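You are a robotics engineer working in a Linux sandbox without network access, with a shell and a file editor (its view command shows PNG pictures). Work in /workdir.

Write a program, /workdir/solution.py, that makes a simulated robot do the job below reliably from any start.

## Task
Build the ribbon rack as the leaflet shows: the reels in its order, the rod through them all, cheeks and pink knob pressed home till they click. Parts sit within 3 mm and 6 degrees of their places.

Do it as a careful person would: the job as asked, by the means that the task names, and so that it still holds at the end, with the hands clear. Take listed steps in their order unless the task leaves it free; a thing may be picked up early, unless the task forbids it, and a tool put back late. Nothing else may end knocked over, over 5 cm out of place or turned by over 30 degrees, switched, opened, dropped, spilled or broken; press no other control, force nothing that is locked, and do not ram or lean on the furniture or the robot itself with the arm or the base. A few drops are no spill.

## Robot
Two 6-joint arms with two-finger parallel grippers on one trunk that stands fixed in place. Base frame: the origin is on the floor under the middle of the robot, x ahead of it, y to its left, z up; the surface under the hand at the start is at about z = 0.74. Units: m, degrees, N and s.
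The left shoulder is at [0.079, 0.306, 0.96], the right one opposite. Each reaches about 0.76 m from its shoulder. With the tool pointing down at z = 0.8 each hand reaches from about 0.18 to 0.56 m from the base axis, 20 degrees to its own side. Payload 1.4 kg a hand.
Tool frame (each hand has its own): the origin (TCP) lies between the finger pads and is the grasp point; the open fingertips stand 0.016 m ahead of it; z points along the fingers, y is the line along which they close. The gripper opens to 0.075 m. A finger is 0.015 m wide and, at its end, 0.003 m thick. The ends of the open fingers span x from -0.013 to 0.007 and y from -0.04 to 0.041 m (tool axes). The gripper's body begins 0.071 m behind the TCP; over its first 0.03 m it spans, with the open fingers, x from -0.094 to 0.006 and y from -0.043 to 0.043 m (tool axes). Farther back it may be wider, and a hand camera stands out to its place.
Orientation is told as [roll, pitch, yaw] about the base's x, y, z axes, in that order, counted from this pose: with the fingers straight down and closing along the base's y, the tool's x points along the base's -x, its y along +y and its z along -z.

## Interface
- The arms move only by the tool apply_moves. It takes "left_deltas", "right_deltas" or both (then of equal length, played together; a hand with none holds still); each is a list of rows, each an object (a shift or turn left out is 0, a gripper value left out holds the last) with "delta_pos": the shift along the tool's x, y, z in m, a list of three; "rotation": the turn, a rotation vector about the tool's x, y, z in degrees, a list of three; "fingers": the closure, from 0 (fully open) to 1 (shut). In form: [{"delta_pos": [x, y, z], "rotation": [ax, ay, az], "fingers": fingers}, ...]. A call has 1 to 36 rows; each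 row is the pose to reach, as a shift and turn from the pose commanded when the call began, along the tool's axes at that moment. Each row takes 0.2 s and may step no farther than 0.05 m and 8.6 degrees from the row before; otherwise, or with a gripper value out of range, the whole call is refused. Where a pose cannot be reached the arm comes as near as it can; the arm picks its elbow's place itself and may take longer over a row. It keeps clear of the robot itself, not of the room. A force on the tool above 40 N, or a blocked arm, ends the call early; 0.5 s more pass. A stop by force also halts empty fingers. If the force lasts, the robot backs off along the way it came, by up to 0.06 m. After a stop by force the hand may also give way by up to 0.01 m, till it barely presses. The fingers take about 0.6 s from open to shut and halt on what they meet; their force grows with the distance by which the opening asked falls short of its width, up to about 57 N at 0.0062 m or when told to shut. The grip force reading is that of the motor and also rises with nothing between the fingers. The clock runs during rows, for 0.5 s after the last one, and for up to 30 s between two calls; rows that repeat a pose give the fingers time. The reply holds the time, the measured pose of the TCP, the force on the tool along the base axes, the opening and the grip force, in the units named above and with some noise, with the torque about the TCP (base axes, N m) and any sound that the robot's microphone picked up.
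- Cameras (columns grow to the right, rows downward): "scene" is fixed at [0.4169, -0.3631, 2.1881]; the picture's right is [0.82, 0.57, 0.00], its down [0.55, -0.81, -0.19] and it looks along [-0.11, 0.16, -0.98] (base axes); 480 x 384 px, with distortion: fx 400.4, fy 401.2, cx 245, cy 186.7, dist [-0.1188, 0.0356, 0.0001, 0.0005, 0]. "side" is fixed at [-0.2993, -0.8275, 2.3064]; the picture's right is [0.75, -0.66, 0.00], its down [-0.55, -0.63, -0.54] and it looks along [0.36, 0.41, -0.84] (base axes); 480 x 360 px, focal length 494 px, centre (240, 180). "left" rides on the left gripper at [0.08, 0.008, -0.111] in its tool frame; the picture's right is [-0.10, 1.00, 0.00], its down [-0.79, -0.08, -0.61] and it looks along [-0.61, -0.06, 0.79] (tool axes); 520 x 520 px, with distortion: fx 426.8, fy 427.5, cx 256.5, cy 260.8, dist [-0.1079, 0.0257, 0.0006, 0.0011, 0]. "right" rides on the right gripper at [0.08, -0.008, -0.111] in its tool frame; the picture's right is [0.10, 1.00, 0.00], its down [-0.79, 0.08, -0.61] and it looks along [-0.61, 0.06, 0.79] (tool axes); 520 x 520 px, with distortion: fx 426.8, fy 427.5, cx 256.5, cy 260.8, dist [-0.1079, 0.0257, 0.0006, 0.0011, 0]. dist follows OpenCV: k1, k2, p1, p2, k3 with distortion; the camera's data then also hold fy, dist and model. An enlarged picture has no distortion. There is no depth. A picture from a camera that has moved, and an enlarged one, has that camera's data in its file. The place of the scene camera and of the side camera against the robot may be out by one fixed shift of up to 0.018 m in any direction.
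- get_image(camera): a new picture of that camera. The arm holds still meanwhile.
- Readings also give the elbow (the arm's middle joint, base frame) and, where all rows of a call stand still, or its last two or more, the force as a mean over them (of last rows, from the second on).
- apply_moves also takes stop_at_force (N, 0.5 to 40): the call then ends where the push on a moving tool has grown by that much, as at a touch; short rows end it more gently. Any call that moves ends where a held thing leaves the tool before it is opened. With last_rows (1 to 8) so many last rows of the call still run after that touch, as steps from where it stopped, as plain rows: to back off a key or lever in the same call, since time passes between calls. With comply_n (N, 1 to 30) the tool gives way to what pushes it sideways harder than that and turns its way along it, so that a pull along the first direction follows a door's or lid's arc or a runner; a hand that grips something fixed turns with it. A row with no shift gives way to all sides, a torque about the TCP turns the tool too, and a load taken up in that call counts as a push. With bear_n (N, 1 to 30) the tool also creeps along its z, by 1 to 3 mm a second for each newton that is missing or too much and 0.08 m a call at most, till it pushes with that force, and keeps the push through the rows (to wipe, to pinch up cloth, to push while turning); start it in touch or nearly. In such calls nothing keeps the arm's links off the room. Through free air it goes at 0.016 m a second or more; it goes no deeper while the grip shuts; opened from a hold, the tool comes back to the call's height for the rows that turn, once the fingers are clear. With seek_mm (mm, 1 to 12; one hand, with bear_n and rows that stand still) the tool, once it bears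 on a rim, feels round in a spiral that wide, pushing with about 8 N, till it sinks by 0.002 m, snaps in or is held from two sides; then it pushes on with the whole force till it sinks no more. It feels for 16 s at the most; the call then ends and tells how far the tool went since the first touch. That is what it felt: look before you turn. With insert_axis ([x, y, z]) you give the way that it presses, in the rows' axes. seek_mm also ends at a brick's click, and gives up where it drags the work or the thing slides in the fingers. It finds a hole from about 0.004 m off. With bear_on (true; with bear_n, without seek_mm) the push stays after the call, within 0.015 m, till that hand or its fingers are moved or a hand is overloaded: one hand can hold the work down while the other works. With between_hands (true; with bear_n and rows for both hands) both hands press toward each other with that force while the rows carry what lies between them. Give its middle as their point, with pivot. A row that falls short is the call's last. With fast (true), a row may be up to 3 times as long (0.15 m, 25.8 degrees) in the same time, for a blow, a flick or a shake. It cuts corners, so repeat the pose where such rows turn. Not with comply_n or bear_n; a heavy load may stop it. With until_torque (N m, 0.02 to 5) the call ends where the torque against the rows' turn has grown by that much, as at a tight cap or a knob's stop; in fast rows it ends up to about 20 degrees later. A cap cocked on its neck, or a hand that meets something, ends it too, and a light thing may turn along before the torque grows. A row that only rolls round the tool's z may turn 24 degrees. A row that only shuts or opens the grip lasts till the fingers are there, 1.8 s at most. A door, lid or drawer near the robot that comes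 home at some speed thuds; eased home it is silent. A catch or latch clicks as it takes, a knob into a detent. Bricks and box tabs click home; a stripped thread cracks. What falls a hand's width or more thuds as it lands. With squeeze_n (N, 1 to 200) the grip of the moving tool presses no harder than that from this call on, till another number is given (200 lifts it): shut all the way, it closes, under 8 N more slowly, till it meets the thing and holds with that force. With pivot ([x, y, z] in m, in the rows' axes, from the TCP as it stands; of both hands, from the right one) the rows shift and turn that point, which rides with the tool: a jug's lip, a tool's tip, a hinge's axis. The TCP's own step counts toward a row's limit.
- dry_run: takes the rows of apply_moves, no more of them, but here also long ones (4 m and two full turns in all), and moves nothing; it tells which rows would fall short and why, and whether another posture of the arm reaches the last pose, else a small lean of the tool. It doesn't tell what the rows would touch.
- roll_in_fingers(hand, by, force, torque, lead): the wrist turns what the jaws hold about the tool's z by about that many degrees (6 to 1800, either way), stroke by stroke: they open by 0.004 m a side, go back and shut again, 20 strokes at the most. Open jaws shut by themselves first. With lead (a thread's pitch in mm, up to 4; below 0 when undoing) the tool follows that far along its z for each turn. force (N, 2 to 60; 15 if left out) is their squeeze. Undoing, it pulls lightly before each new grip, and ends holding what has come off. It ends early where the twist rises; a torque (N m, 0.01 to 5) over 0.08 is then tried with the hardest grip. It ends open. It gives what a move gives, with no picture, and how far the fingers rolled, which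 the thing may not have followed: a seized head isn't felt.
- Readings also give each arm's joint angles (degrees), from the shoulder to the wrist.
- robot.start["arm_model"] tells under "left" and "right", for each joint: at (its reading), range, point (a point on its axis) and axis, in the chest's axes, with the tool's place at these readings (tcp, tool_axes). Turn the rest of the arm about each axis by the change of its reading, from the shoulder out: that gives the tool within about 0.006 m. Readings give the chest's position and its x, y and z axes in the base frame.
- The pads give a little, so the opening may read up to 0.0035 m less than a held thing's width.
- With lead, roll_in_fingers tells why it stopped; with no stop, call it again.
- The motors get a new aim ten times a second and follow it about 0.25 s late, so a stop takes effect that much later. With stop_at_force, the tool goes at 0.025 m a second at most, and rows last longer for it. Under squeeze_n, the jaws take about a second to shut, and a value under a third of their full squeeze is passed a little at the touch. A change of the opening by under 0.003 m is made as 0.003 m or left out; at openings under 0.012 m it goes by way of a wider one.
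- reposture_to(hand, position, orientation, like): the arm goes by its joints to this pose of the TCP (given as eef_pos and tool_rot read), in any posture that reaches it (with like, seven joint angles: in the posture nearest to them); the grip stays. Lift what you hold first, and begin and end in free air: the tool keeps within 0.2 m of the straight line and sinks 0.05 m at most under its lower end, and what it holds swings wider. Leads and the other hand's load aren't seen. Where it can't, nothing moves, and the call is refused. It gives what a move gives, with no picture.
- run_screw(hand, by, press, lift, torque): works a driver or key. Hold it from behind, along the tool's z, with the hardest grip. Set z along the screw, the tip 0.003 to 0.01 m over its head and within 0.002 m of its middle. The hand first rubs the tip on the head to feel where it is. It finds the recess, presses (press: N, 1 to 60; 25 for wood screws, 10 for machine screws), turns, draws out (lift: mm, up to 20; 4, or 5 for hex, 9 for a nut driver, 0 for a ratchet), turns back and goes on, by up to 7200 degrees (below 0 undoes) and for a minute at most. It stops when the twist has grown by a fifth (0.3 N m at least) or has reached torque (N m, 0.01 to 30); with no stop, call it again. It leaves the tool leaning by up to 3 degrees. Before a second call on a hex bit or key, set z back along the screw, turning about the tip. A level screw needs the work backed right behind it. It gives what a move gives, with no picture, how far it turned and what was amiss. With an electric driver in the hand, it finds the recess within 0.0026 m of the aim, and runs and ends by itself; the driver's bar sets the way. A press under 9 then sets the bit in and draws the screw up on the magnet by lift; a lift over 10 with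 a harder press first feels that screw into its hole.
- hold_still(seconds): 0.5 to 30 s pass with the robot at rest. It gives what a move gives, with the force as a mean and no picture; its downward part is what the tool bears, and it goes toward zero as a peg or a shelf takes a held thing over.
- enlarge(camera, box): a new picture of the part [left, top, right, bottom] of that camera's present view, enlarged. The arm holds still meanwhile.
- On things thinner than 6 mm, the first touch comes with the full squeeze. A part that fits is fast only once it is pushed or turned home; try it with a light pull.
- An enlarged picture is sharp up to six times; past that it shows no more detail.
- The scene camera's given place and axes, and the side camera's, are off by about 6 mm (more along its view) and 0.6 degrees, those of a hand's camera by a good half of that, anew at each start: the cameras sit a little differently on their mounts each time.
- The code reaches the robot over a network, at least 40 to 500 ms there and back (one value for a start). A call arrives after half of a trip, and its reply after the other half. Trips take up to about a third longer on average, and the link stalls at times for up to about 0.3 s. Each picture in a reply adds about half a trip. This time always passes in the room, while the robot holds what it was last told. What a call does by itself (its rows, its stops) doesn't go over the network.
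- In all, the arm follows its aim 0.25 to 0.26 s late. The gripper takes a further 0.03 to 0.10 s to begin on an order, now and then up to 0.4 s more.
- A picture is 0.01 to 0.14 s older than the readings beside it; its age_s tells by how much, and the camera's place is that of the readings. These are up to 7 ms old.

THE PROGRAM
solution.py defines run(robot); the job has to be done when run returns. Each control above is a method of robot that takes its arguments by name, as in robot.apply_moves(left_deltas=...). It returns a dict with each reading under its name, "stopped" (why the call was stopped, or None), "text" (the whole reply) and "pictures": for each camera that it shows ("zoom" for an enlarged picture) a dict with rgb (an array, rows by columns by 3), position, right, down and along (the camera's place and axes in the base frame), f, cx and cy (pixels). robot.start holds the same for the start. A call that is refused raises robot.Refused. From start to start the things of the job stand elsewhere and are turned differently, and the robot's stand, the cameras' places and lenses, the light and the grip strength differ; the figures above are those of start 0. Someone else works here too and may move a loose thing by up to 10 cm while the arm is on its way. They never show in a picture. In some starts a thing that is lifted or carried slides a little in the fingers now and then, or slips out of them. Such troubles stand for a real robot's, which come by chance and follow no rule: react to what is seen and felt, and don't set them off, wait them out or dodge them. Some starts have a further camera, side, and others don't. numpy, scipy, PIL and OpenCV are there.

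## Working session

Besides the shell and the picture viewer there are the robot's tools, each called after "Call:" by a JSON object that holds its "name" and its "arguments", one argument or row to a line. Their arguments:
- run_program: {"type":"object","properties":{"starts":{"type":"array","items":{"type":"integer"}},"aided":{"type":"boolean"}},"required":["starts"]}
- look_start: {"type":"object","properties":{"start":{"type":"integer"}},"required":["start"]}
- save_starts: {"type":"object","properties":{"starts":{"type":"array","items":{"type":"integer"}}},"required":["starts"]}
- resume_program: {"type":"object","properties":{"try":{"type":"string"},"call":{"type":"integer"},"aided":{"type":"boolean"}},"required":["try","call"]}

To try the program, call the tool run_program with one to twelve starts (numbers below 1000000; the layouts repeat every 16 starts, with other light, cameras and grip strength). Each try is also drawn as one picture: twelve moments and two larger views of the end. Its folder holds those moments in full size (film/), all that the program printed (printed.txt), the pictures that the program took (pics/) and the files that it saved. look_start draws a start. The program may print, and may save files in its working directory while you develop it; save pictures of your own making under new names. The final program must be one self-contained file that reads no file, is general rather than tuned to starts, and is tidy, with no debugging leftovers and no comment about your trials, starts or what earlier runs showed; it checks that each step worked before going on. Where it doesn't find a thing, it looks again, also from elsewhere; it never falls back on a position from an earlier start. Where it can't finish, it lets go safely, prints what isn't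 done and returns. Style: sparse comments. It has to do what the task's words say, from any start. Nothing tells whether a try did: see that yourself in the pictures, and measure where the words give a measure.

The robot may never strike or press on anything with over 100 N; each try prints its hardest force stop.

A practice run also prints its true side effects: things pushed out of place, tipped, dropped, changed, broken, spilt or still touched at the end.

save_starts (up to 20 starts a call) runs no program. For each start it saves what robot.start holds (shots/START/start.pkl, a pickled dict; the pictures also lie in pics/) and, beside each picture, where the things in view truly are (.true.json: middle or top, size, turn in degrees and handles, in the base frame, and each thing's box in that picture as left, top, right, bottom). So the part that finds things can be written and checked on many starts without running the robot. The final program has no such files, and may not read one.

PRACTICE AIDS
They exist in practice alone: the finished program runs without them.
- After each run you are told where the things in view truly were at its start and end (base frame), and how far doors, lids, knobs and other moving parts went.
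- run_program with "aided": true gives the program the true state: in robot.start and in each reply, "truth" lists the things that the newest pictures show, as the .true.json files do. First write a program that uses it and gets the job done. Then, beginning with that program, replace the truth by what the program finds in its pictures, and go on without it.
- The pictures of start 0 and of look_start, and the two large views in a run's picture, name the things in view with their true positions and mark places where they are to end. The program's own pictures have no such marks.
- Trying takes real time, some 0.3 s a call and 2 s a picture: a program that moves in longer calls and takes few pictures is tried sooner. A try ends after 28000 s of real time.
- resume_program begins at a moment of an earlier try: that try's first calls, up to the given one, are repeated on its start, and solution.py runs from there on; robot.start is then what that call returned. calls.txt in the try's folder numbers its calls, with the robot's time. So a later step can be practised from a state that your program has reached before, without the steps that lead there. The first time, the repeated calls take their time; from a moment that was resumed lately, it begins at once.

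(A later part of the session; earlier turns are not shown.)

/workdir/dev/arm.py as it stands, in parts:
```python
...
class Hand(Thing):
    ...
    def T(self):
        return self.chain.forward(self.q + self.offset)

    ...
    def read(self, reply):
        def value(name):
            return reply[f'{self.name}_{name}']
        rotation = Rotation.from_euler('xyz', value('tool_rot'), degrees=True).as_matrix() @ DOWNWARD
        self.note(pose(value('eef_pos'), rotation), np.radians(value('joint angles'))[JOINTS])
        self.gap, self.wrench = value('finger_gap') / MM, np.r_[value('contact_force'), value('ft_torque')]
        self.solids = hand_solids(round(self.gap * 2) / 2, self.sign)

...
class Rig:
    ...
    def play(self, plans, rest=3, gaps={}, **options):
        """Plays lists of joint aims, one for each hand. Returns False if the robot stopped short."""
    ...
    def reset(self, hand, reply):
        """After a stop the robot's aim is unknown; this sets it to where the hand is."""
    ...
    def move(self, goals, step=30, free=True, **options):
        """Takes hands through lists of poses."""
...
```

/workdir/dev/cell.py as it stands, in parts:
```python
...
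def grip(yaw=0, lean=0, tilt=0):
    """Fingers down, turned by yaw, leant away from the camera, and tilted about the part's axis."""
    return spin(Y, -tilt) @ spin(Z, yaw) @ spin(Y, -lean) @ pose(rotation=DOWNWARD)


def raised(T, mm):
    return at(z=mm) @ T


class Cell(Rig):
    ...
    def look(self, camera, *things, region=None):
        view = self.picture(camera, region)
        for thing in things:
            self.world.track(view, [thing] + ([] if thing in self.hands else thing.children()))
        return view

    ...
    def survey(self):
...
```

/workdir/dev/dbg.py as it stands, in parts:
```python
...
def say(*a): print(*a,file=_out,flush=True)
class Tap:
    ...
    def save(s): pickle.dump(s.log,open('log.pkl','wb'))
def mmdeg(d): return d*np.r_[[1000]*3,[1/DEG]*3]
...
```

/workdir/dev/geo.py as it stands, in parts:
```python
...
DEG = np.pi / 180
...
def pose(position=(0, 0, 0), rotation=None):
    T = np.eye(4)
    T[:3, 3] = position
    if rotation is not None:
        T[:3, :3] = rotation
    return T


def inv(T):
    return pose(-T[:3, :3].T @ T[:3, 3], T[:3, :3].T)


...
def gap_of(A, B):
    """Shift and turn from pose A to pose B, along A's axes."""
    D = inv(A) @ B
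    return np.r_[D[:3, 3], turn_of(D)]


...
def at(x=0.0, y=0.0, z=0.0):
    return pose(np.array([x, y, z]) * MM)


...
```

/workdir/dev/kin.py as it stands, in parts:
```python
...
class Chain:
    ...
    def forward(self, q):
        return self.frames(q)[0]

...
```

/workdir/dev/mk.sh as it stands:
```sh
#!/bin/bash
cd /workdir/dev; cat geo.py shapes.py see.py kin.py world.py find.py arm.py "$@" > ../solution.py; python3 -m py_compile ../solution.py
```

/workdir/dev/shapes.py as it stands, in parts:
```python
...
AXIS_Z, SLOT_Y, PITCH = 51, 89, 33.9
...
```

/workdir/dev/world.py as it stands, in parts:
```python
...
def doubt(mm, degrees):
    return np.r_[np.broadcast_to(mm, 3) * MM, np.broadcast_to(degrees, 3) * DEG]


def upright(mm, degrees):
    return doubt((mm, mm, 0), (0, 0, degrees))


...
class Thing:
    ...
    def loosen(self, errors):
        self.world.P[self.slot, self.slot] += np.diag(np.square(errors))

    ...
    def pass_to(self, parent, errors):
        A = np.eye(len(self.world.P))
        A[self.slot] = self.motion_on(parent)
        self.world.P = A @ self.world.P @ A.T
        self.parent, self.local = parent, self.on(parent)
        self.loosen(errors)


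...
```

View /workdir/runs/013_start4/film.png

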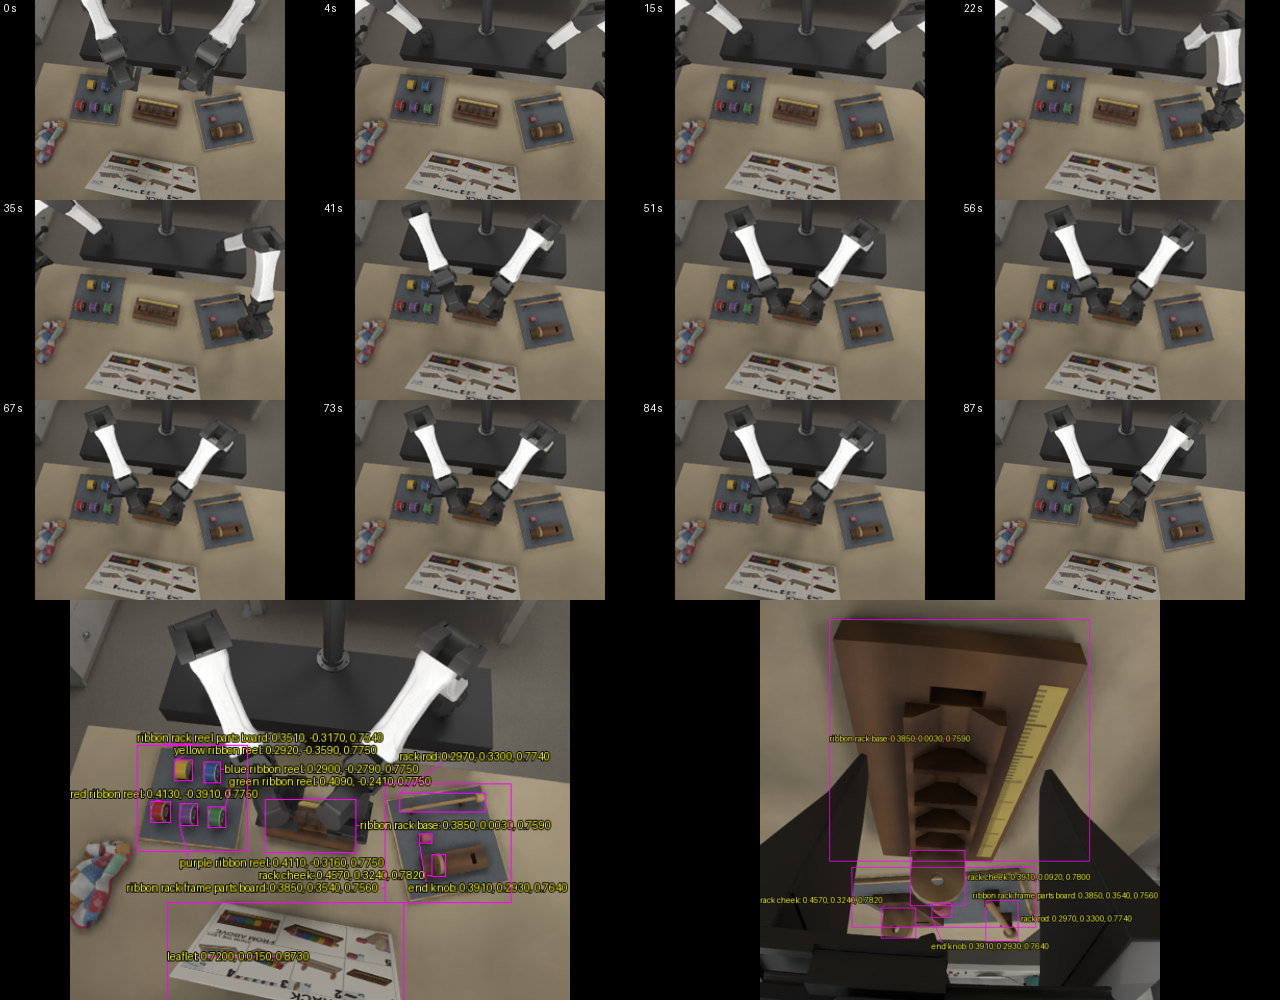

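```bash
cd /workdir; cat runs/013_start4/out.txt; cat dev/e6.py
```

```text
    2 scene: base=0.85 moved [ 0.8  1.   8.9  0.2 -0.  -0.6] 0.1s
    3 scene: base=0.83 moved [-1.6 -0.5 -7.3  0.1 -0.8 -0.1] 0.1s
    3 scene: frame board=0.90 cheek=0.86 cheek=0.70 rod=0.88 moved [ 1.1  1.6 -7.6 -0.9  0.4  2.3] 0.1s
    4 scene: frame board=0.59 cheek=0.86 cheek=0.84 rod=0.93 knob=0.80 moved [-0.4  0.1 -1.  -0.  -0.   0.1] 0.1s
    4 scene: reel board=0.93 purple reel=0.54 yellow reel=0.36 blue reel=0.56 moved [ 1.6  6.8 -2.   0.2 -0.  -1.3] 0.1s
    5 scene: reel board=0.76 red reel=0.94 purple reel=0.89 green reel=0.90 yellow reel=1.00 blue reel=0.93 moved [ 0.4 -0.2 -1.9  0.1 -0.1 -0. ] 0.2s
    6 left: left=0.81 moved [ 2.6  2.4 -0.4  0.3  0.2 -0.4] 0.2s
    7 right: right=0.81 moved [  4.7   0.1 -10.1   0.1  -0.    0. ] 0.2s
mount [array([-2.3,  1.5,  2. , -0.2,  0. ,  0.5]), array([-0.8, -2.4, 10.9, -0. ,  0.1,  0. ])]
reset [ 0.2  0.1 -0.2 -0.   0.2  0.3] time_s: 14.6
left_eef_pos: [0.2473, 0.5489, 0.9496]
left_tool_rot: [-0.1, 1.2, 30.1]
left_contact_force: [-2.0, -2.7, -1.8]
left_ft_torque: [0.01, -0.04, 0.06]
left_finger_gap: 0.0751
left_finger_force: 0.0
left_joint angles: [-50.1, 19.0, 0.0, 89.5, 72.7, 90.4, -19.9]
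left_elbow: [0.128, 0.381, 1.2099]
right_eef_pos: [0.2479, -0.5487, 0.9482]
right_tool_rot: [0.0, 0.7, -30.2]
right_contact_force: [1.7, -1.8, 0.5]
right_ft_torque: [0.0, -0.01, -0.02]
right_finger_gap: 0.0751
right_finger_force: 0.1
right_joint angles: [-50.1, 18.6, 0.0, 90.3, 71.8, 90.2, -19.9]
right_elbow: [0.127, -0.3801, 1.21]
chest position: [-0.0001, 0.0001, 0.9601]
chest axes: [[1.0, 0.0, 0.0], [0.0, 1.0, 0.0], [0.0, 0.0, 1.0]]
lag [0.2 1.2 0.4 1.1 1.4 0.4]
lag [-0.6 -1.9 -0.7 -1.3 -1.2 -1.1]
    12 left: frame board=0.59 cheek=0.91 cheek=0.71 moved [  0.9 -15.   -6.8  -0.1   4.4   1.5] 0.5s
70 [  6.6  12.7 -15.6   1.   -4.3   2. ] [0.5 0.2 0.6 0.2 0.7 0.3]
    14 left: frame board=0.68 cheek=0.97 cheek=0.75 moved [ 0.5 -0.3  2.8  0.6  0.3  0.5] 0.3s
25 [ 2.7  1.4  4.2 -0.  -0.4 -0. ] [0.4 0.2 0.3 0.2 0.7 0.2]
    16 left: frame board=0.66 cheek=1.00 cheek=0.77 moved [-0.5 -0.2  0.3  0.   0.1  0. ] 0.3s
0 [ 1.2 -1.7 -0.5  0.  -0.3  0.2]
0 [-1.4  0.5 -0.4 -0.1 -0.2 -0. ]
    19 left: frame board=0.67 cheek=0.91 cheek=0.86 moved [0.2 0.9 0.  0.1 0.1 0.4] 0.2s
gap 9.6 [-0.4 -0.5 -0.4 -0.1 -0.1  0.1]
    21 left: frame board=0.69 cheek=0.79 moved [ 0.6  0.5  0.2  0.  -0.1 -0. ] 0.2s
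    21 left: cheek=0.93 moved [-0.  -0.2  0.3  0.  -0.1  0.1] 0.1s
lifted [-0.2  0.3 -0.2 -0.1  0.   0.1] [0.4 0.2 0.4 0.2 1.1 0.4]
    23 left: base=0.81 moved [ 3.5 -4.6  5.5 -0.6 -0.3 -0.1] 0.3s
    23 left: cheek=0.82 moved [-0.1  0.   0.2 -0.1 -0.1  0.1] 0.1s
    24 right: base=0.91 moved [-19.   -6.1  -2.9  -1.6   1.6   0.7] 0.4s
    24 right: cheek=0.90 moved [ 0.4  0.  -0.5 -0.1  0.2 -0.2] 0.0s
50 [-1.4  0.7 -4.8  0.4  0.  -0.4] [0.3 0.3 0.3 0.2 0.5 0.3] [0.3 0.2 0.3 0.2 0.5 0.3]
    26 left: base=0.86 moved [-0.8 -0.8  0.4 -0.3  0.2 -0.1] 0.2s
    26 left: cheek=0.89 moved [-0. -0.  0. -0. -0.  0.] 0.0s
    27 right: base=0.93 moved [-1.5  1.1 -0.5  0.  -0.   0.1] 0.2s
    27 right: cheek=0.80 moved [ 0.   0.  -0.2 -0.  -0.   0. ] 0.1s
25 [-1.  -0.  -0.6  0.3  0.2  0.1] [0.2 0.2 0.2 0.1 0.3 0.2] [0.2 0.2 0.2 0.1 0.3 0.2]
    29 left: base=0.86 moved [ 0.4  1.2  0.3 -0.   0.1  0.1] 0.2s
    29 left: cheek=0.94 moved [-0.  0.  0. -0. -0.  0.] 0.0s
    30 right: base=0.93 moved [ 1.2 -0.6  0.4 -0.  -0.2 -0.1] 0.1s
    30 right: cheek=0.85 moved [-0.   0.  -0.1 -0.   0.1  0. ] 0.0s
16 [0.3 0.1 1.4 0.  0.  0.2] [0.2 0.2 0.2 0.1 0.3 0.2] [0.2 0.2 0.2 0.1 0.3 0.2]
    32 left: base=0.86 moved [-0.2 -0.5 -0.1 -0.1  0.  -0.1] 0.1s
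    32 left: cheek=0.93 moved [-0.  0.  0.  0. -0.  0.] 0.0s
    33 right: base=0.92 moved [ 0.2 -0.1  0.1  0.  -0.1 -0. ] 0.1s
    33 right: cheek=0.82 moved [0.  0.  0.1 0.  0.  0. ] 0.0s
14.5 [-0.4  0.4  0.4  0.2  0.3  0.3] [0.2 0.2 0.2 0.1 0.2 0.2] [0.2 0.1 0.2 0.1 0.3 0.2]
    35 left: base=0.85 moved [ 0.2  0.4 -0.  -0.   0.   0. ] 0.1s
    35 left: cheek=0.94 moved [-0.  0.  0.  0. -0.  0.] 0.0s
    36 right: base=0.93 moved [ 0.  0.  0.  0. -0. -0.] 0.1s
    36 right: cheek=0.87 moved [0. 0. 0. 0. 0. 0.] 0.0s
14 [ 0.8 -0.3  0.8 -0.   0.   0.3] [0.2 0.2 0.2 0.1 0.2 0.2] [0.2 0.1 0.2 0.1 0.2 0.2]
    37 right: base=0.74 moved [ 0.1 -0.1  0.1 -0.  -0.   0. ] 0.1s
    37 right: cheek=0.83 moved [ 0.   0.  -0.1 -0.  -0.  -0. ] 0.1s
    39 left: base=0.86 moved [-0.1 -0.2 -0.  -0.   0.  -0.1] 0.2s
    39 left: cheek=0.96 moved [-0.   0.   0.   0.1 -0.1  0.2] 0.0s
    40 right: base=0.93 moved [ 0.   0.2 -0.   0.  -0.   0. ] 0.2s
    40 right: cheek=0.62 moved [ 0.  0. -0.  0. -0.  0.] 0.1s
11 [ 0.2  0.2 11.1  0.1 -0.1  0.5] [-0.2  0.   4.4  0.1 -0.   0. ]
    42 left: base=0.86 moved [-0.  -0.3  0.1 -0.   0.   0. ] 0.2s
    42 left: cheek=0.96 moved [ 0.   0.1 -0.1  0.2 -0.1  0.3] 0.1s
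    43 right: base=0.93 moved [-0.   0.1 -0.   0.  -0.  -0. ] 0.1s
    43 right: cheek=0.80 moved [ 0.   0.  -0.1 -0.  -0.  -0. ] 0.1s
8 [ 0.3  0.2  8.   0.2 -0.   0.5] [ 0.9 -1.2  2.7  0.1  0.   0.1]
    45 left: base=0.88 moved [-0.1  0.  -0.1  0.   0.   0. ] 0.2s
    45 left: cheek=0.94 moved [ 0.1 -0.  -0.1  0.  -0.   0.1] 0.1s
    46 right: base=0.93 moved [ 0.1  0.   0.   0.  -0.  -0. ] 0.1s
    46 right: cheek=0.75 moved [-0.  0. -0. -0. -0.  0.] 0.1s
4 [0.4 0.2 5.5 0.2 0.  0.4] [-2.2 -0.1  2.4  0.1  0.1  0. ]
    48 left: base=0.87 moved [-0.2  0.1 -0.1  0.   0.   0. ] 0.2s
    48 left: cheek=0.97 moved [ 0.1 -0.  -0.  -0.   0.  -0.1] 0.0s
    49 right: base=0.92 moved [ 0.4 -0.1  0.   0.  -0.  -0. ] 0.2s
    49 right: cheek=0.79 moved [ 0.   0.  -0.   0.   0.1  0. ] 0.0s
0 [0.1 0.3 1.7 0.1 0.1 0.3] [-0.1 -0.9  2.   0.1  0.   0.1]
    51 left: base=0.89 moved [-0.1  0.5 -0.5  0.1  0.1 -0. ] 0.2s
    51 left: cheek=0.96 moved [ 0.2 -0.  -0.2 -0.  -0.1  0. ] 0.1s
    52 right: base=0.92 moved [-0.   0.  -0.1 -0.   0.   0. ] 0.1s
    52 right: cheek=0.85 moved [-0.2  0.   0.2  0.   0.1  0. ] 0.0s
F 5 [0.3 0.4 1.3 0.1 0.1 0.2] [-1.7  0.2  9.3  0.1  0.   0.1] [-0.3  2.6  1.9 -0.7 -1.4 -0.6] [ 0.1 -0.4  0.2 -4.2 -0.7 -1.9] [ 0.3  0.4 -0.7  0.2  0.2  0.7]
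    54 left: base=0.87 moved [-0.5  0.7 -0.5  0.1  0.1 -0. ] 0.2s
    54 left: cheek=0.97 moved [ 0.2 -0.  -0.2  0.  -0.1 -0. ] 0.1s
    55 right: base=0.92 moved [ 0.1 -0.1 -0.  -0.   0.   0. ] 0.2s
    55 right: cheek=0.85 moved [-0.2  0.1  0.2  0.   0.3  0.1] 0.1s
F 10 [0.5 0.4 1.1 0.1 0.3 0.2] [-0.6 -0.6 14.6  0.1 -0.   0.1] [-0.2  4.   2.8  0.4 -1.6 -0.6] [ 0.1 -0.4  0.2 -4.3 -0.8 -1.9] [ 0.3  0.4 -0.7  0.2  0.4  0.7]
  ! 56 ['heard: snap']
    57 left: base=0.88 moved [-0.5  0.8 -0.3  0.1  0.1 -0. ] 0.3s
    57 left: cheek=0.97 moved [ 0.3 -0.1 -0.4  0.1 -0.2 -0. ] 0.1s
    58 right: base=0.92 moved [ 0.1  0.  -0.   0.   0.  -0. ] 0.2s
    58 right: cheek=0.78 moved [-0.3  0.1  0.4 -0.   0.2  0. ] 0.0s
F 15 [0.3 0.4 0.2 0.1 0.2 0.2] [-2.2  0.5 19.8  0.1 -0.1  0.1] [-0.2  5.3  3.4  1.7 -1.8 -0.5] [ 0.1 -0.4  0.1 -4.4 -0.9 -1.8] [ 0.4  0.4 -0.7  0.3  0.4  0.7]
    60 left: base=0.87 moved [-2.6  1.5 -2.1  0.3  0.4 -0. ] 0.3s
    60 left: cheek=0.97 moved [ 0.2 -0.  -0.3  0.1 -0.1 -0. ] 0.1s
    61 right: base=0.92 moved [ 0.3 -0.1 -0.  -0.  -0.  -0.1] 0.2s
    61 right: cheek=0.77 moved [-0.3  0.1  0.4 -0.   0.1  0. ] 0.0s
F 20 [0.3 0.4 0.2 0.1 0.2 0.2] [-1.9  1.  25.5  0.  -0.1  0.1] [-0.2  6.7  4.   2.7 -2.  -0.4] [ 0.1 -0.5 -0.1 -4.6 -0.9 -1.8] [ 0.3  0.4 -0.7  0.4  0.4  0.7]
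    63 left: base=0.89 moved [-2.8  2.  -4.4  0.4  0.6 -0. ] 0.3s
    63 left: cheek=0.99 moved [ 0.3 -0.1 -0.3  0.  -0.1 -0.1] 0.1s
    64 right: base=0.93 moved [-0.1  0.1 -0.   0.   0.  -0. ] 0.2s
    64 right: cheek=0.77 moved [-0.4  0.1  0.4 -0.   0.2  0.1] 0.1s
F 25 [0.3 0.4 0.2 0.1 0.2 0.1] [-0.5 -1.7 28.9  0.1 -0.1  0.1] [-0.1  7.6  4.7  3.8 -2.2 -0.4] [ 0.1 -0.9 -0.3 -4.6 -1.  -1.7] [ 0.3  0.3 -0.6  0.4  0.4  0.7]
    68 left: base=0.73 cheek=0.65 moved [ 7.6 -2.   7.9 -0.5 -1.3  0.4] 0.3s
    69 right: base=0.92 cheek=0.13 moved [-0.3  0.   0.2  0.   0.   0. ] 0.2s
end [ 5.8 -3.2  6.3 -1.4 -0.9  0.8]
def run(robot):
    robot=Tap(robot);c=Cell(robot);L,R=c.hands
    def err(t,G): return mmdeg(gap_of(G,t.T))
    try:
        c.survey();say('mount',[mmdeg(gap_of(h.mount,h.camera.local)) for h in c.hands])
        rep=c.robot.log[-5][2] if 0 else [x[2] for x in robot.log if x[0]=='apply_moves'][-1]
        q0=R.q.copy();c.reset(R,rep);say('reset',np.degrees(R.q-q0),robot.log[-1][2]['text'])
        for s in (1,-1):
            c.play({R:list(np.linspace(R.aim,R.aim+s*5*DEG,5))});say('lag',np.degrees(R.aim-R.q))
        ck=c.cheeks[0];g=at(z=6)@grip(0,20);fb=c.frame_board
        for up in (70,25):
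            G=raised(ck.T@g,up);c.move({L:[G]},gaps={L:40});c.look(L.camera,fb);say(up,err(L,raised(ck.T@g,up)),sig(ck,L))
        c.move({L:[ck.T@g]},step=6);c.look(L.camera,fb);say(0,err(L,ck.T@g))
        c.move({L:[ck.T@g]},step=6);say(0,err(L,ck.T@g))
        c.play({L:[L.aim]*3},gaps={L:0});fb.loosen(upright(1,.5));c.look(L.camera,fb);say('gap',L.gap,err(L,ck.T@g))
        ck.pass_to(L,doubt(.5,1))
        c.move({L:[raised(L.T,25)]},step=4);c.look(L.camera,fb,ck);say('lifted',mmdeg(gap_of(inv(g),ck.local)),sig(ck,L))
        def seat(up): return c.base.T@at(0,SLOT_Y,AXIS_Z+up)
        def watch(): return c.base.T@at(0,-90,75)@grip(90,20)
        c.move({L:[raised(L.T,30),seat(50)@inv(ck.local)],R:[raised(watch(),60)]});c.look(L.camera,c.base,ck);c.look(R.camera,c.base,ck)
        say(50,err(ck,seat(50)),sig(ck,c.base),sig(ck,L))
        for up in (25,16,14.5,14):
            c.move({L:[seat(up)@inv(ck.local)],R:[watch()]},step=5);c.look(L.camera,c.base,ck);v=c.look(R.camera,c.base,ck)
            say(up,err(ck,seat(up)),sig(ck,c.base),sig(ck,L))
        c.look(R.camera,c.base,ck,region=c.region(v,ck.T[:3,3]-Z*.02,45))
        for up in (11,8,4,0):
            c.move({L:[seat(up)@inv(ck.local)]},step=2,free=False);c.base.loosen(upright(1,.5));ck.loosen(doubt(.3,.5));c.look(L.camera,c.base,ck);v=c.look(R.camera,c.base,ck)
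            say(up,err(ck,seat(0)),L.wrench)
        aim=L.aim.copy()
        for F in (5,10,15,20,25):
            c.play({L:list(np.linspace(L.aim,aim+L.give(-F*Z),4)[1:])});c.base.loosen(upright(1,.5));ck.loosen(doubt(1,1));L.loosen(np.ones(6)*.3*DEG)
            c.look(L.camera,c.base,ck);v=c.look(R.camera,c.base,ck)
            say('F',F,err(ck,seat(0)),L.wrench,np.degrees(L.aim-L.q),np.degrees(L.offset),mmdeg(gap_of(inv(g),ck.local)))
            if 'click' in c.heard: break
        c.play({L:list(np.linspace(L.aim,L.q,4)[1:])});c.play({L:[L.aim]*3},gaps={L:35});ck.pass_to(c.base,doubt(.5,1))
        c.move({L:[raised(L.T,60)]},step=10);c.look(L.camera,c.base);c.look(R.camera,c.base);say('end',err(ck,seat(0)))
    except Exception: say(traceback.format_exc())
    finally: robot.save()
```

```bash
cd /workdir/dev; ./mk.sh cell.py dbg.py e7.py; grep -v '^    ' ../runs/015_start13/out.txt | cut -c1-170 | tail -14
```

```text
0 [-0.2 -0.5 -0.2  0.  -0.1 -0. ]
gap 9.6 [-0.5 -0.3  0.6  0.2 -0.1  0.1]
lifted [-0.6  0.2  0.4  0.5 -0.4  0.6] [0.4 0.2 0.4 0.2 0.9 0.4]
  ! 19 ['stopped in row 12 (left hand): the held thing left the tool; the commanded pose is now the measured one']
50 [ 0.4 63.6 37.6  0.2 -0.6  1.9] [0.6 0.5 0.6 0.3 0.9 0.4] [0.4 0.2 0.4 0.2 0.9 0.4]
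0 1 3 [-0.3 -0.3 14.4  0.1  0.1 -0.2] -> [ 0.1 -0.1  8.4  0.1  0.1 -0.1] [-0.2 -0.9  2.3]
0 1.7 3 [ 0.1  2.2 13.3 -0.   0.   0.1] -> [ 1.7  1.3  9.  -0.2 -0.3  0.1] [0.3 0.1 1.2]
0 2.5 3 [ 0.8  2.  14.2 -0.1  0.   0.2] -> [ 0.1  2.4  8.2 -0.1 -0.1  0.2] [ 0.7 -0.8  1.7]
0 -1 3 [ 1.8 -1.8 15.3 -0.3 -0.2  0.1] -> [ 0.3 -2.3  7.4 -0.3 -0.2 -0. ] [-0.3  1.   2.1]
1 0 3 [ 1.4 -1.7 14.3 -0.3 -0.1 -0.2] -> [ 0.5 -1.3  7.4 -0.1 -0.1 -0.2] [ 0.2 -0.3  1.9]
1.7 0 3 [ 1.5 -0.5 13.6 -0.  -0.1 -0.1] -> [ 1.6 -0.4  6.8 -0.  -0.2 -0.1] [ 0.3 -1.4  2. ]
-2.5 0 3 [-3.6  1.4 11.   0.2  0.5 -0. ] -> [-0.4 -0.6  9.7 -0.2 -0.3 -0. ] [0.7 0.8 2.7]
-1 1 3 [ 1.  -2.4 15.6 -0.6 -0.4 -0.1] -> [-0.3 -0.   8.5 -0.1 -0.3  0.1] [ 0.  -0.8  2.1]
1.7 1.7 3 [ 2.9  3.1 14.2  0.1  0.2  0.3] -> [ 3.1  0.2  8.1 -0.1 -0.1 -0.1] [ 1.5 -0.1  2.1]
```

Call:
{"name": "run_program", "arguments": {
  "starts": [4]
}}

```text
start 4: the program ran to its end; ended at 163 s after 133 calls; force stops 0; side effects: rb cheek0 is still touched; picture: runs/016_start4/film.png
truly, at the start (base frame, m): ribbon rack base middle [0.385, 0.003, 0.759], turned -94.0 degrees; red ribbon reel middle [0.413, -0.391, 0.775], turned 2.0 degrees; yellow ribbon reel middle [0.292, -0.359, 0.775], turned 2.0 degrees; green ribbon reel middle [0.409, -0.241, 0.775], turned 2.0 degrees; blue ribbon reel middle [0.29, -0.279, 0.775], turned 2.0 degrees; purple ribbon reel middle [0.411, -0.316, 0.775], turned 2.0 degrees; rack rod middle [0.297, 0.331, 0.774], turned 17.0 degrees; rack cheek middle [0.427, 0.42, 0.782], turned -73.0 degrees; rack cheek middle [0.457, 0.324, 0.782], turned -73.0 degrees; end knob middle [0.391, 0.293, 0.764], turned 17.0 degrees; ribbon rack reel parts board middle [0.351, -0.317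, 0.754], turned -88.0 degrees; ribbon rack frame parts board middle [0.385, 0.354, 0.756], turned -73.0 degrees
truly, at the end (base frame, m): ribbon rack base middle [0.386, 0.002, 0.759], turned -94.0 degrees; red ribbon reel middle [0.413, -0.391, 0.775], turned 2.0 degrees; yellow ribbon reel middle [0.292, -0.359, 0.775], turned 2.0 degrees; green ribbon reel middle [0.409, -0.241, 0.775], turned 2.0 degrees; blue ribbon reel middle [0.29, -0.279, 0.775], turned 2.0 degrees; purple ribbon reel middle [0.411, -0.316, 0.775], turned 2.0 degrees; rack rod middle [0.297, 0.331, 0.774], turned 17.0 degrees; rack cheek middle [0.394, 0.091, 0.799], turned -95.0 degrees; rack cheek middle [0.457, 0.324, 0.782], turned -73.0 degrees; end knob middle [0.391, 0.293, 0.764], turned 17.0 degrees; ribbon rack reel parts board middle [0.351, -0.317, 0.754], turned -88.0 degrees; ribbon rack frame parts board middle [0.385, 0.354, 0.756], turned -73.0 degrees; leaflet middle [0.72, 0.015, 0.873], turned -93.0 degrees
```

```bash
cd /workdir; grep -v '^    ' runs/016*/out.txt | cut -c1-170
```

```text
mount [array([-2.3,  1.5,  2.1, -0.2,  0.1,  0.5]), array([-0.8, -2.4, 10.9,  0. ,  0.1,  0. ])]
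70 [  7.9   0.9 -13.6   1.   -4.7   2.2] [0.4 0.3 0.5 0.3 0.7 0.4]
25 [ 1.8 -0.1 -0.1  0.1  0.2  0.1] [0.4 0.2 0.3 0.2 0.7 0.3]
0 [ 1.5 -0.3 -0.1 -0.1 -0.2  0.1]
0 [ 0.3 -1.2 -0.3  0.2 -0.3 -0.2]
gap 9.6 [ 0.5 -0.4 -0.1  0.2 -0.4 -0.1]
lifted [0.8 0.3 0.6 0.2 0.1 0.3] [0.4 0.2 0.4 0.2 1.1 0.5]
50 [ 1.4  0.3 -2.6  0.4  0.6 -0.5] [0.3 0.3 0.2 0.2 0.4 0.3] [0.3 0.2 0.3 0.2 0.5 0.3]
0 1 3 [ 0.5  0.8 14.5  0.1 -0.   0.1] -> [0.4 0.2 8.8 0.  0.2 0.3] [-0.4 -0.8  2.6]
0 1.7 3 [ 0.6  0.  14.2 -0.1 -0.1  0.3] -> [ 0.9 -0.  12.  -0.1 -0.1  0.3] [-1.2 -0.9  8.5]
0 2.5 3 [ 0.3  3.1 13.7 -0.1  0.1  0.2] -> [ 0.9  2.9 12.4 -0.2 -0.1  0.2] [-1.2 -2.   7.7]
0 -1 3 [ 2.1 -0.1 16.8 -0.1 -0.1  0.1] -> [ 1.6 -0.  12.2 -0.1 -0.2  0. ] [0.2 2.3 8.7]
1 0 3 [ 0.7 -0.  13.4  0.  -0.   0.1] -> [ 0.8 -0.1 11.6  0.1 -0.   0.1] [-1.8  1.4  8.1]
1.7 0 3 [ 3.3 -1.3 18.5 -0.1 -0.2  0.1] -> [ 3.  -1.2 18.3 -0.1 -0.1  0.2] [-1.2 -1.3 12.2]
-2.5 0 3 [ 0.1  0.  15.  -0.2 -0.1  0.1] -> [-0.5  0.2 11.2 -0.2 -0.6  0. ] [0.1 2.3 5.7]
-1 1 3 [ 0.1 -0.8 16.  -0.2 -0.2 -0. ] -> [ 0.  -0.7 16.1 -0.2 -0.2  0. ] [-1.1  0.1 12.7]
1.7 1.7 3 [ 0.9  0.9 11.3 -0.3 -0.1 -0. ] -> [ 0.8  0.8 11.2 -0.3 -0.2 -0. ] [-2.7  0.1  7.5]
```

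```bash
cd /workdir/runs; for d in 011_start3 011_start7 013_start4 016_start4; do echo $d; stat -c '%y %n' $d/solution.py $d/calls.txt $d/film.png; ls -l --time-style=full-iso $d/pics | sed -n '2p;$p'; done; ls -l --time-style=full-iso 016_start4/ov_00* 016_start4/ov_13*; nproc
```

```text
011_start3
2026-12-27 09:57:50.805144648 +0000 011_start3/solution.py
1970-01-01 00:00:00.000000000 +0000 011_start3/calls.txt
1970-01-01 00:00:00.000000000 +0000 011_start3/film.png
-rw-r--r-- 1 agent agent    275 1970-01-01 00:00:00.000000000 +0000 000_left.json
-rw-r--r-- 1 agent agent 290953 1970-01-01 00:00:00.000000000 +0000 000_side.png
011_start7
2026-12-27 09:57:51.019667054 +0000 011_start7/solution.py
1970-01-01 00:00:00.000000000 +0000 011_start7/calls.txt
1970-01-01 00:00:00.000000000 +0000 011_start7/film.png
-rw-r--r-- 1 agent agent    274 1970-01-01 00:00:00.000000000 +0000 000_left.json
-rw-r--r-- 1 agent agent 290263 1970-01-01 00:00:00.000000000 +0000 000_side.png
013_start4
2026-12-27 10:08:53.968388108 +0000 013_start4/solution.py
1970-01-01 00:00:00.000000000 +0000 013_start4/calls.txt
1970-01-01 00:00:00.000000000 +0000 013_start4/film.png
-rw-r--r-- 1 agent agent    276 1970-01-01 00:00:00.000000000 +0000 000_left.json
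-rw-r--r-- 1 agent agent 326821 1970-01-01 00:00:00.000000000 +0000 083_right.png
016_start4
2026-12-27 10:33:17.420902215 +0000 016_start4/solution.py
1970-01-01 00:00:00.000000000 +0000 016_start4/calls.txt
1970-01-01 00:00:00.000000000 +0000 016_start4/film.png
-rw-r--r-- 1 agent agent    276 1970-01-01 00:00:00.000000000 +0000 000_left.json
-rw-r--r-- 1 agent agent 327006 1970-01-01 00:00:00.000000000 +0000 156_right.png
-rw-r--r-- 1 agent agent 101708 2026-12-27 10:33:26.171496979 +0000 016_start4/ov_002.jpg
-rw-r--r-- 1 agent agent 106468 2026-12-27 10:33:30.752101002 +0000 016_start4/ov_003.jpg
-rw-r--r-- 1 agent agent 109953 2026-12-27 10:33:35.698901898 +0000 016_start4/ov_004.jpg
-rw-r--r-- 1 agent agent 109557 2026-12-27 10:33:38.487913657 +0000 016_start4/ov_005.jpg
-rw-r--r-- 1 agent agent 105874 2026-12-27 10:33:39.971348142 +0000 016_start4/ov_006.jpg
-rw-r--r-- 1 agent agent 118278 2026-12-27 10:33:41.248100530 +0000 016_start4/ov_007.jpg
-rw-r--r-- 1 agent agent 106280 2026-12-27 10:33:45.714771674 +0000 016_start4/ov_009.jpg
-rw-r--r-- 1 agent agent 139438 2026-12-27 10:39:31.378463255 +0000 016_start4/ov_130.jpg
-rw-r--r-- 1 agent agent 122594 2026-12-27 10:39:35.681769731 +0000 016_start4/ov_132.jpg
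-rw-r--r-- 1 agent agent 140096 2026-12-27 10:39:37.350606523 +0000 016_start4/ov_133.jpg
2
```

```bash
cd /workdir/dev; tail -n +1 e3.py e4.py e5.py | cut -c1-220; ls ../runs/009* ../runs/010* | head -30
```

```text
==> e3.py <==
def run(robot):
    r=Rec(robot)
    def shot(tag):
        for cam in ('scene','side'):
            v=View(robot.start['pictures'][cam]);T=r.ch['left'].forward(r.read('left'))
            c=apply(inv(v.T)@T,[-.01,0,-.09]);u,w=v.project(c);s=.17*v.f[0]/c[2]
            r.zoom(cam,[u-s,w-s*.8,u+s,w+s*.8],tag)
    try:
        r.goto({'left':pose([0.25,0.55,0.95],rpy([0,0,30])),'right':pose([0.25,-0.55,0.95],rpy([0,0,-30]))})
        R=rpy([0,-90,0])
        for roll in (0,90,-90):
            r.goto({'left':pose([0.62,0.25,1.1],R@turn(Z*roll*DEG))},hold=3,fingers=0);shot('open')
            r.play({'left':[r.q['left']]*5},fingers=1);shot('shut')
        r.goto({'left':pose([0.3,0.45,0.95],rpy([0,-10,30])),'right':pose([0.3,-0.45,0.95],rpy([0,-10,-30]))},fingers=0)
        r.goto({'left':pose([0.35,0.42,0.93],rpy([0,10,0])),'right':pose([0.35,-0.42,0.93],rpy([0,10,0]))},fingers=0)
        for f in (0,.3,.6,.87,1):
            r.play({h:[r.q[h]]*5 for h in r.q},fingers=f);r.pic('left','fingers');r.pic('right','fingers')
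    finally: r.save()

==> e4.py <==
def run(robot):
    r=Rec(robot)
    try:
        t=[x for x in robot.start['truth'] if x['name']=='ribbon rack base'][0]
        B=flat(*t['centre'][:2],(t['yaw']+90)*DEG,.74)
        DN=pose(rotation=DOWNWARD)
        def tool(p,lean): return B@pose(np.array(p)*MM)@spin(Y,-lean)@DN
        r.goto({'right':pose([0.25,-0.55,0.95],rpy([0,0,-30])),'left':tool((-8,51,130),35)},fingers=.6,hold=3)
        r.pic('left')
        r.goto({'left':tool((-8,51,65),35)},hold=3);r.pic('left')
        r.goto({'left':tool((-8,51,36),35)},hold=3);r.pic('left')
        r.play({'left':[r.q['left']]*5},fingers=1);r.pic('left');print(r.state['text'])
        for k in range(1,5):
            r.goto({'left':tool((-8-30*k,51,36),35)},hold=3);print(r.state['left_eef_pos'],r.state['left_contact_force'],np.degrees(r.q['left']-r.read('left')).round(1))
        r.pic('left')
        r.play({'left':[r.q['left']]*5},fingers=.6)
        r.goto({'left':tool((-128,51,150),35)},hold=3);r.pic('left')
    finally: r.save()

==> e5.py <==
DN=pose(rotation=DOWNWARD)
def run(robot):
    robot=Tap(robot);r=Rig(robot);rng=np.random.default_rng(int(robot.start['left_eef_pos'][0]*1e4));data=[]
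    H=r.hands
    def rec(tag,G):
        for h in H: data.append((tag,h.name,h.aim.copy(),h.q.copy(),h.angles(G[h],h.q),h.wrench.copy()))
        print(tag,*[mmdeg(gap_of(G[h],h.T)) for h in H])
    try:
        for c in range(3):
            C={h:pose((rng.uniform(.35,.48),h.sign*rng.uniform(.15,.3),.88))@spin(Y,-rng.uniform(10,30))@DN for h in H}
            r.move({h:[C[h]] for h in H});rec('big',C)
            for k in range(5):
                G={h:C[h]@nudge(rng.normal(size=6)*doubt(3,.8)) for h in H}
                for it in range(3):
                    r.move({h:[G[h]] for h in H},step=5);rec(f'small{it}',G)
                G={h:C[h]@nudge(rng.normal(size=6)*doubt(3,.8)) for h in H}
                amp=np.repeat([(-1)**i*a for i,a in enumerate(np.linspace(1.6,.6,9))],2)
                r.play({h:[h.angles(G[h],h.q)+h.sag+a*FRICTION for a in list(amp)+[0]] for h in H},rest=1);rec('dither',G)
                G={h:pose(-Z*.015)@h.T for h in H}
                r.move({h:[G[h]] for h in H},step=3);rec('down',G)
    finally:
        robot.save();pickle.dump(data,open('data.pkl','wb'))
../runs/009_start2:
pics

../runs/010_start2:
calls.txt
film
film.png
log.pkl
pics
printed.txt
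solution.py
```

```bash
cd /workdir/dev; cat > e8.py <<'EOF'
def run(robot):
    robot=Tap(robot);c=Cell(robot);L,R=c.hands;data=[]
    def err(t,G): return mmdeg(gap_of(G,t.T))
    def rec(tag):
        for h in c.hands: data.append((tag,h.name,h.aim.copy(),h.q.copy(),h.wrench.copy()))
    try:
        c.move({h:[pose((.42,h.sign*.2,.95))@grip(0,10)] for h in c.hands})
        one=np.ones(6)*DEG
        for s,step in ((1,.1),(-1,.25)):
            c.play({h:list(np.linspace(h.aim,h.aim+s*4*one,6)[1:]) for h in c.hands});rec('pre')
            for k in range(8):
                c.play({L:[L.aim+s*step*one],R:[R.aim+s*step*one*np.array([1,1,0,0,1,0])]},rest=2);rec('ramp')
        for k in range(8):
            c.play({L:[L.aim+.4*one],R:[R.aim+.4*one*np.array([0,0,1,1,0,1])]},rest=2);rec('back')
        for h in c.hands: h.read(robot.hold_still(seconds=2))
        rec('hold')
        pickle.dump(data,open('data.pkl','wb'))
        c.survey()
        ck=c.cheeks[0];g=at(z=6)@grip(0,20);fb=c.frame_board
        for up in (70,25):
            G=raised(ck.T@g,up);c.move({L:[G]},gaps={L:40});c.look(L.camera,fb)
        c.move({L:[ck.T@g]},step=6)
        c.play({L:[L.aim]*3},gaps={L:0});fb.loosen(upright(1,.5));c.look(L.camera,fb);say('gap',L.gap,err(L,ck.T@g))
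        ck.pass_to(L,doubt(.5,1))
        c.move({L:[raised(L.T,25)]},step=4)
        def seat(up): return c.base.T@at(0,SLOT_Y,AXIS_Z+up)
        def watch(): return c.base.T@at(0,-90,75)@grip(90,20)
        def see():
            c.look(L.camera,c.base,ck);return c.look(R.camera,c.base,ck)
        c.move({L:[raised(L.T,60),seat(85)@inv(ck.local),seat(50)@inv(ck.local)],R:[raised(watch(),60)]});see()
        if L.gap<3: return
        c.move({L:[seat(20)@inv(ck.local)],R:[watch()]},step=5);v=see()
        for dx,dy,F in ((1.5,1.5,5),(-2,1,5),(0,2.5,8),(2,0,8)):
            c.move({L:[seat(14)@at(dx,dy)@inv(ck.local)]},step=3)
            e0=err(ck,seat(0))
            down=c.world.table.T[:3,2]@L.chain.forward(L.aim)[:3,:3]*-1
            rep=robot.apply_moves(left_deltas=[{}]*3,bear_n=F,seek_mm=4,insert_axis=down.tolist());L.read(rep)
            c.base.loosen(upright(2,1));ck.loosen(doubt(.5,1));L.loosen(one*.3);see()
            say(dx,dy,F,e0,'->',err(ck,seat(0)),L.wrench[:3],rep['time_s'],c.base.T[:2,3]*1000)
            c.reset(L,rep)
            if 'snap' in rep['text']: break
            c.move({L:[raised(L.T,18)]},step=3,free=False);c.base.loosen(upright(1,.5));ck.loosen(doubt(.3,.5));see()
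    except Exception: say(traceback.format_exc())
    finally: robot.save()
EOF
./mk.sh cell.py dbg.py e8.py
```

```text
(no output)
```

Call:
{"name": "run_program", "arguments": {
  "starts": [4,12,14]
}}

```text
start 4: the program ran to its end; ended at 181 s after 82 calls; force stops 0; side effects: rb cheek0 is still touched; picture: runs/017_start4/film.png
truly, at the start (base frame, m): ribbon rack base middle [0.385, 0.003, 0.759], turned -94.0 degrees; red ribbon reel middle [0.413, -0.391, 0.775], turned 2.0 degrees; yellow ribbon reel middle [0.292, -0.359, 0.775], turned 2.0 degrees; green ribbon reel middle [0.409, -0.241, 0.775], turned 2.0 degrees; blue ribbon reel middle [0.29, -0.279, 0.775], turned 2.0 degrees; purple ribbon reel middle [0.411, -0.316, 0.775], turned 2.0 degrees; rack rod middle [0.297, 0.331, 0.774], turned 17.0 degrees; rack cheek middle [0.427, 0.42, 0.782], turned -73.0 degrees; rack cheek middle [0.457, 0.324, 0.782], turned -73.0 degrees; end knob middle [0.391, 0.293, 0.764], turned 17.0 degrees; ribbon rack reel parts board middle [0.351, -0.317, 0.754], turned -88.0 degrees; ribbon rack frame parts board middle [0.385, 0.354, 0.756], turned -73.0 degrees
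truly, at the end (base frame, m): ribbon rack base middle [0.386, 0.003, 0.759], turned -94.0 degrees; red ribbon reel middle [0.413, -0.391, 0.775], turned 2.0 degrees; yellow ribbon reel middle [0.292, -0.359, 0.775], turned 2.0 degrees; green ribbon reel middle [0.409, -0.241, 0.775], turned 2.0 degrees; blue ribbon reel middle [0.29, -0.279, 0.775], turned 2.0 degrees; purple ribbon reel middle [0.411, -0.316, 0.775], turned 2.0 degrees; rack rod middle [0.297, 0.331, 0.774], turned 17.0 degrees; rack cheek middle [0.399, 0.094, 0.806], turned -94.0 degrees; rack cheek middle [0.457, 0.324, 0.782], turned -73.0 degrees; end knob middle [0.391, 0.293, 0.764], turned 17.0 degrees; ribbon rack reel parts board middle [0.351, -0.317, 0.754], turned -88.0 degrees; ribbon rack frame parts board middle [0.385, 0.354, 0.756], turned -73.0 degrees; leaflet middle [0.72, 0.015, 0.873], turned -93.0 degrees

start 12: the program ran to its end; ended at 205 s after 82 calls; force stops 0; side effects: rb cheek0 is still touched; picture: runs/017_start12/film.png
truly, at the start (base frame, m): ribbon rack base middle [0.42, 0.016, 0.759], turned -96.0 degrees; red ribbon reel middle [0.444, -0.368, 0.775], turned 3.0 degrees; yellow ribbon reel middle [0.322, -0.339, 0.775], turned 3.0 degrees; green ribbon reel middle [0.436, -0.218, 0.775], turned 4.0 degrees; blue ribbon reel middle [0.318, -0.259, 0.775], turned 3.0 degrees; purple ribbon reel middle [0.44, -0.293, 0.775], turned 3.0 degrees; rack rod middle [0.263, 0.322, 0.774], turned -5.0 degrees; rack cheek middle [0.417, 0.357, 0.782], turned -95.0 degrees; rack cheek middle [0.409, 0.257, 0.782], turned -95.0 degrees; end knob middle [0.337, 0.253, 0.764], turned -4.0 degrees; ribbon rack reel parts board middle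 [0.38, -0.296, 0.754], turned -87.0 degrees; ribbon rack frame parts board middle [0.353, 0.312, 0.756], turned -95.0 degrees; doll quilt middle [0.591, -0.532, 0.759], its own corners [[0.567, -0.575, 0.741], [0.502, -0.521, 0.741], [0.722, -0.533, 0.741], [0.674, -0.647, 0.741]], 26% lying open
truly, at the end (base frame, m): ribbon rack base middle [0.42, 0.016, 0.759], turned -96.0 degrees; red ribbon reel middle [0.444, -0.368, 0.775], turned 3.0 degrees; yellow ribbon reel middle [0.322, -0.339, 0.775], turned 3.0 degrees; green ribbon reel middle [0.436, -0.218, 0.775], turned 4.0 degrees; blue ribbon reel middle [0.318, -0.259, 0.775], turned 3.0 degrees; purple ribbon reel middle [0.44, -0.293, 0.775], turned 3.0 degrees; rack rod middle [0.263, 0.322, 0.774], turned -5.0 degrees; rack cheek middle [0.431, 0.105, 0.805], turned -95.0 degrees; rack cheek middle [0.409, 0.257, 0.782], turned -95.0 degrees; end knob middle [0.337, 0.253, 0.764], turned -5.0 degrees; ribbon rack frame parts board middle [0.353, 0.312, 0.756], turned -95.0 degrees; ribbon rack reel parts board middle [0.38, -0.296, 0.754], turned -87.0 degrees; leaflet middle [0.703, -0.017, 0.873], turned -79.0 degrees

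start 14: the program ran to its end; ended at 180 s after 82 calls; force stops 0; side effects: rb cheek0 is still touched; picture: runs/017_start14/film.png
truly, at the start (base frame, m): ribbon rack base middle [0.47, 0.022, 0.759], turned -84.0 degrees; red ribbon reel middle [0.484, -0.377, 0.775], turned 5.0 degrees; yellow ribbon reel middle [0.361, -0.352, 0.775], turned 5.0 degrees; green ribbon reel middle [0.471, -0.227, 0.775], turned 6.0 degrees; blue ribbon reel middle [0.354, -0.273, 0.775], turned 5.0 degrees; purple ribbon reel middle [0.478, -0.302, 0.775], turned 5.0 degrees; rack rod middle [0.352, 0.316, 0.774], turned 8.0 degrees; rack cheek middle [0.495, 0.384, 0.782], turned -82.0 degrees; rack cheek middle [0.509, 0.285, 0.782], turned -82.0 degrees; end knob middle [0.439, 0.265, 0.764], turned 8.0 degrees; ribbon rack frame parts board middle [0.443, 0.326, 0.756], turned -82.0 degrees; ribbon rack reel parts board middle [0.418, -0.307, 0.754], turned -85.0 degrees
truly, at the end (base frame, m): ribbon rack base middle [0.471, 0.021, 0.759], turned -84.0 degrees; red ribbon reel middle [0.484, -0.377, 0.775], turned 5.0 degrees; yellow ribbon reel middle [0.361, -0.352, 0.775], turned 5.0 degrees; green ribbon reel middle [0.471, -0.227, 0.775], turned 6.0 degrees; blue ribbon reel middle [0.354, -0.273, 0.775], turned 5.0 degrees; purple ribbon reel middle [0.478, -0.302, 0.775], turned 5.0 degrees; rack rod middle [0.352, 0.316, 0.774], turned 8.0 degrees; rack cheek middle [0.463, 0.112, 0.803], turned -83.0 degrees; rack cheek middle [0.509, 0.285, 0.782], turned -82.0 degrees; end knob middle [0.439, 0.265, 0.764], turned 8.0 degrees; ribbon rack frame parts board middle [0.443, 0.326, 0.756], turned -82.0 degrees; ribbon rack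 reel parts board middle [0.418, -0.307, 0.754], turned -85.0 degrees; leaflet middle [0.774, 0.014, 0.873], turned -101.0 degrees
```

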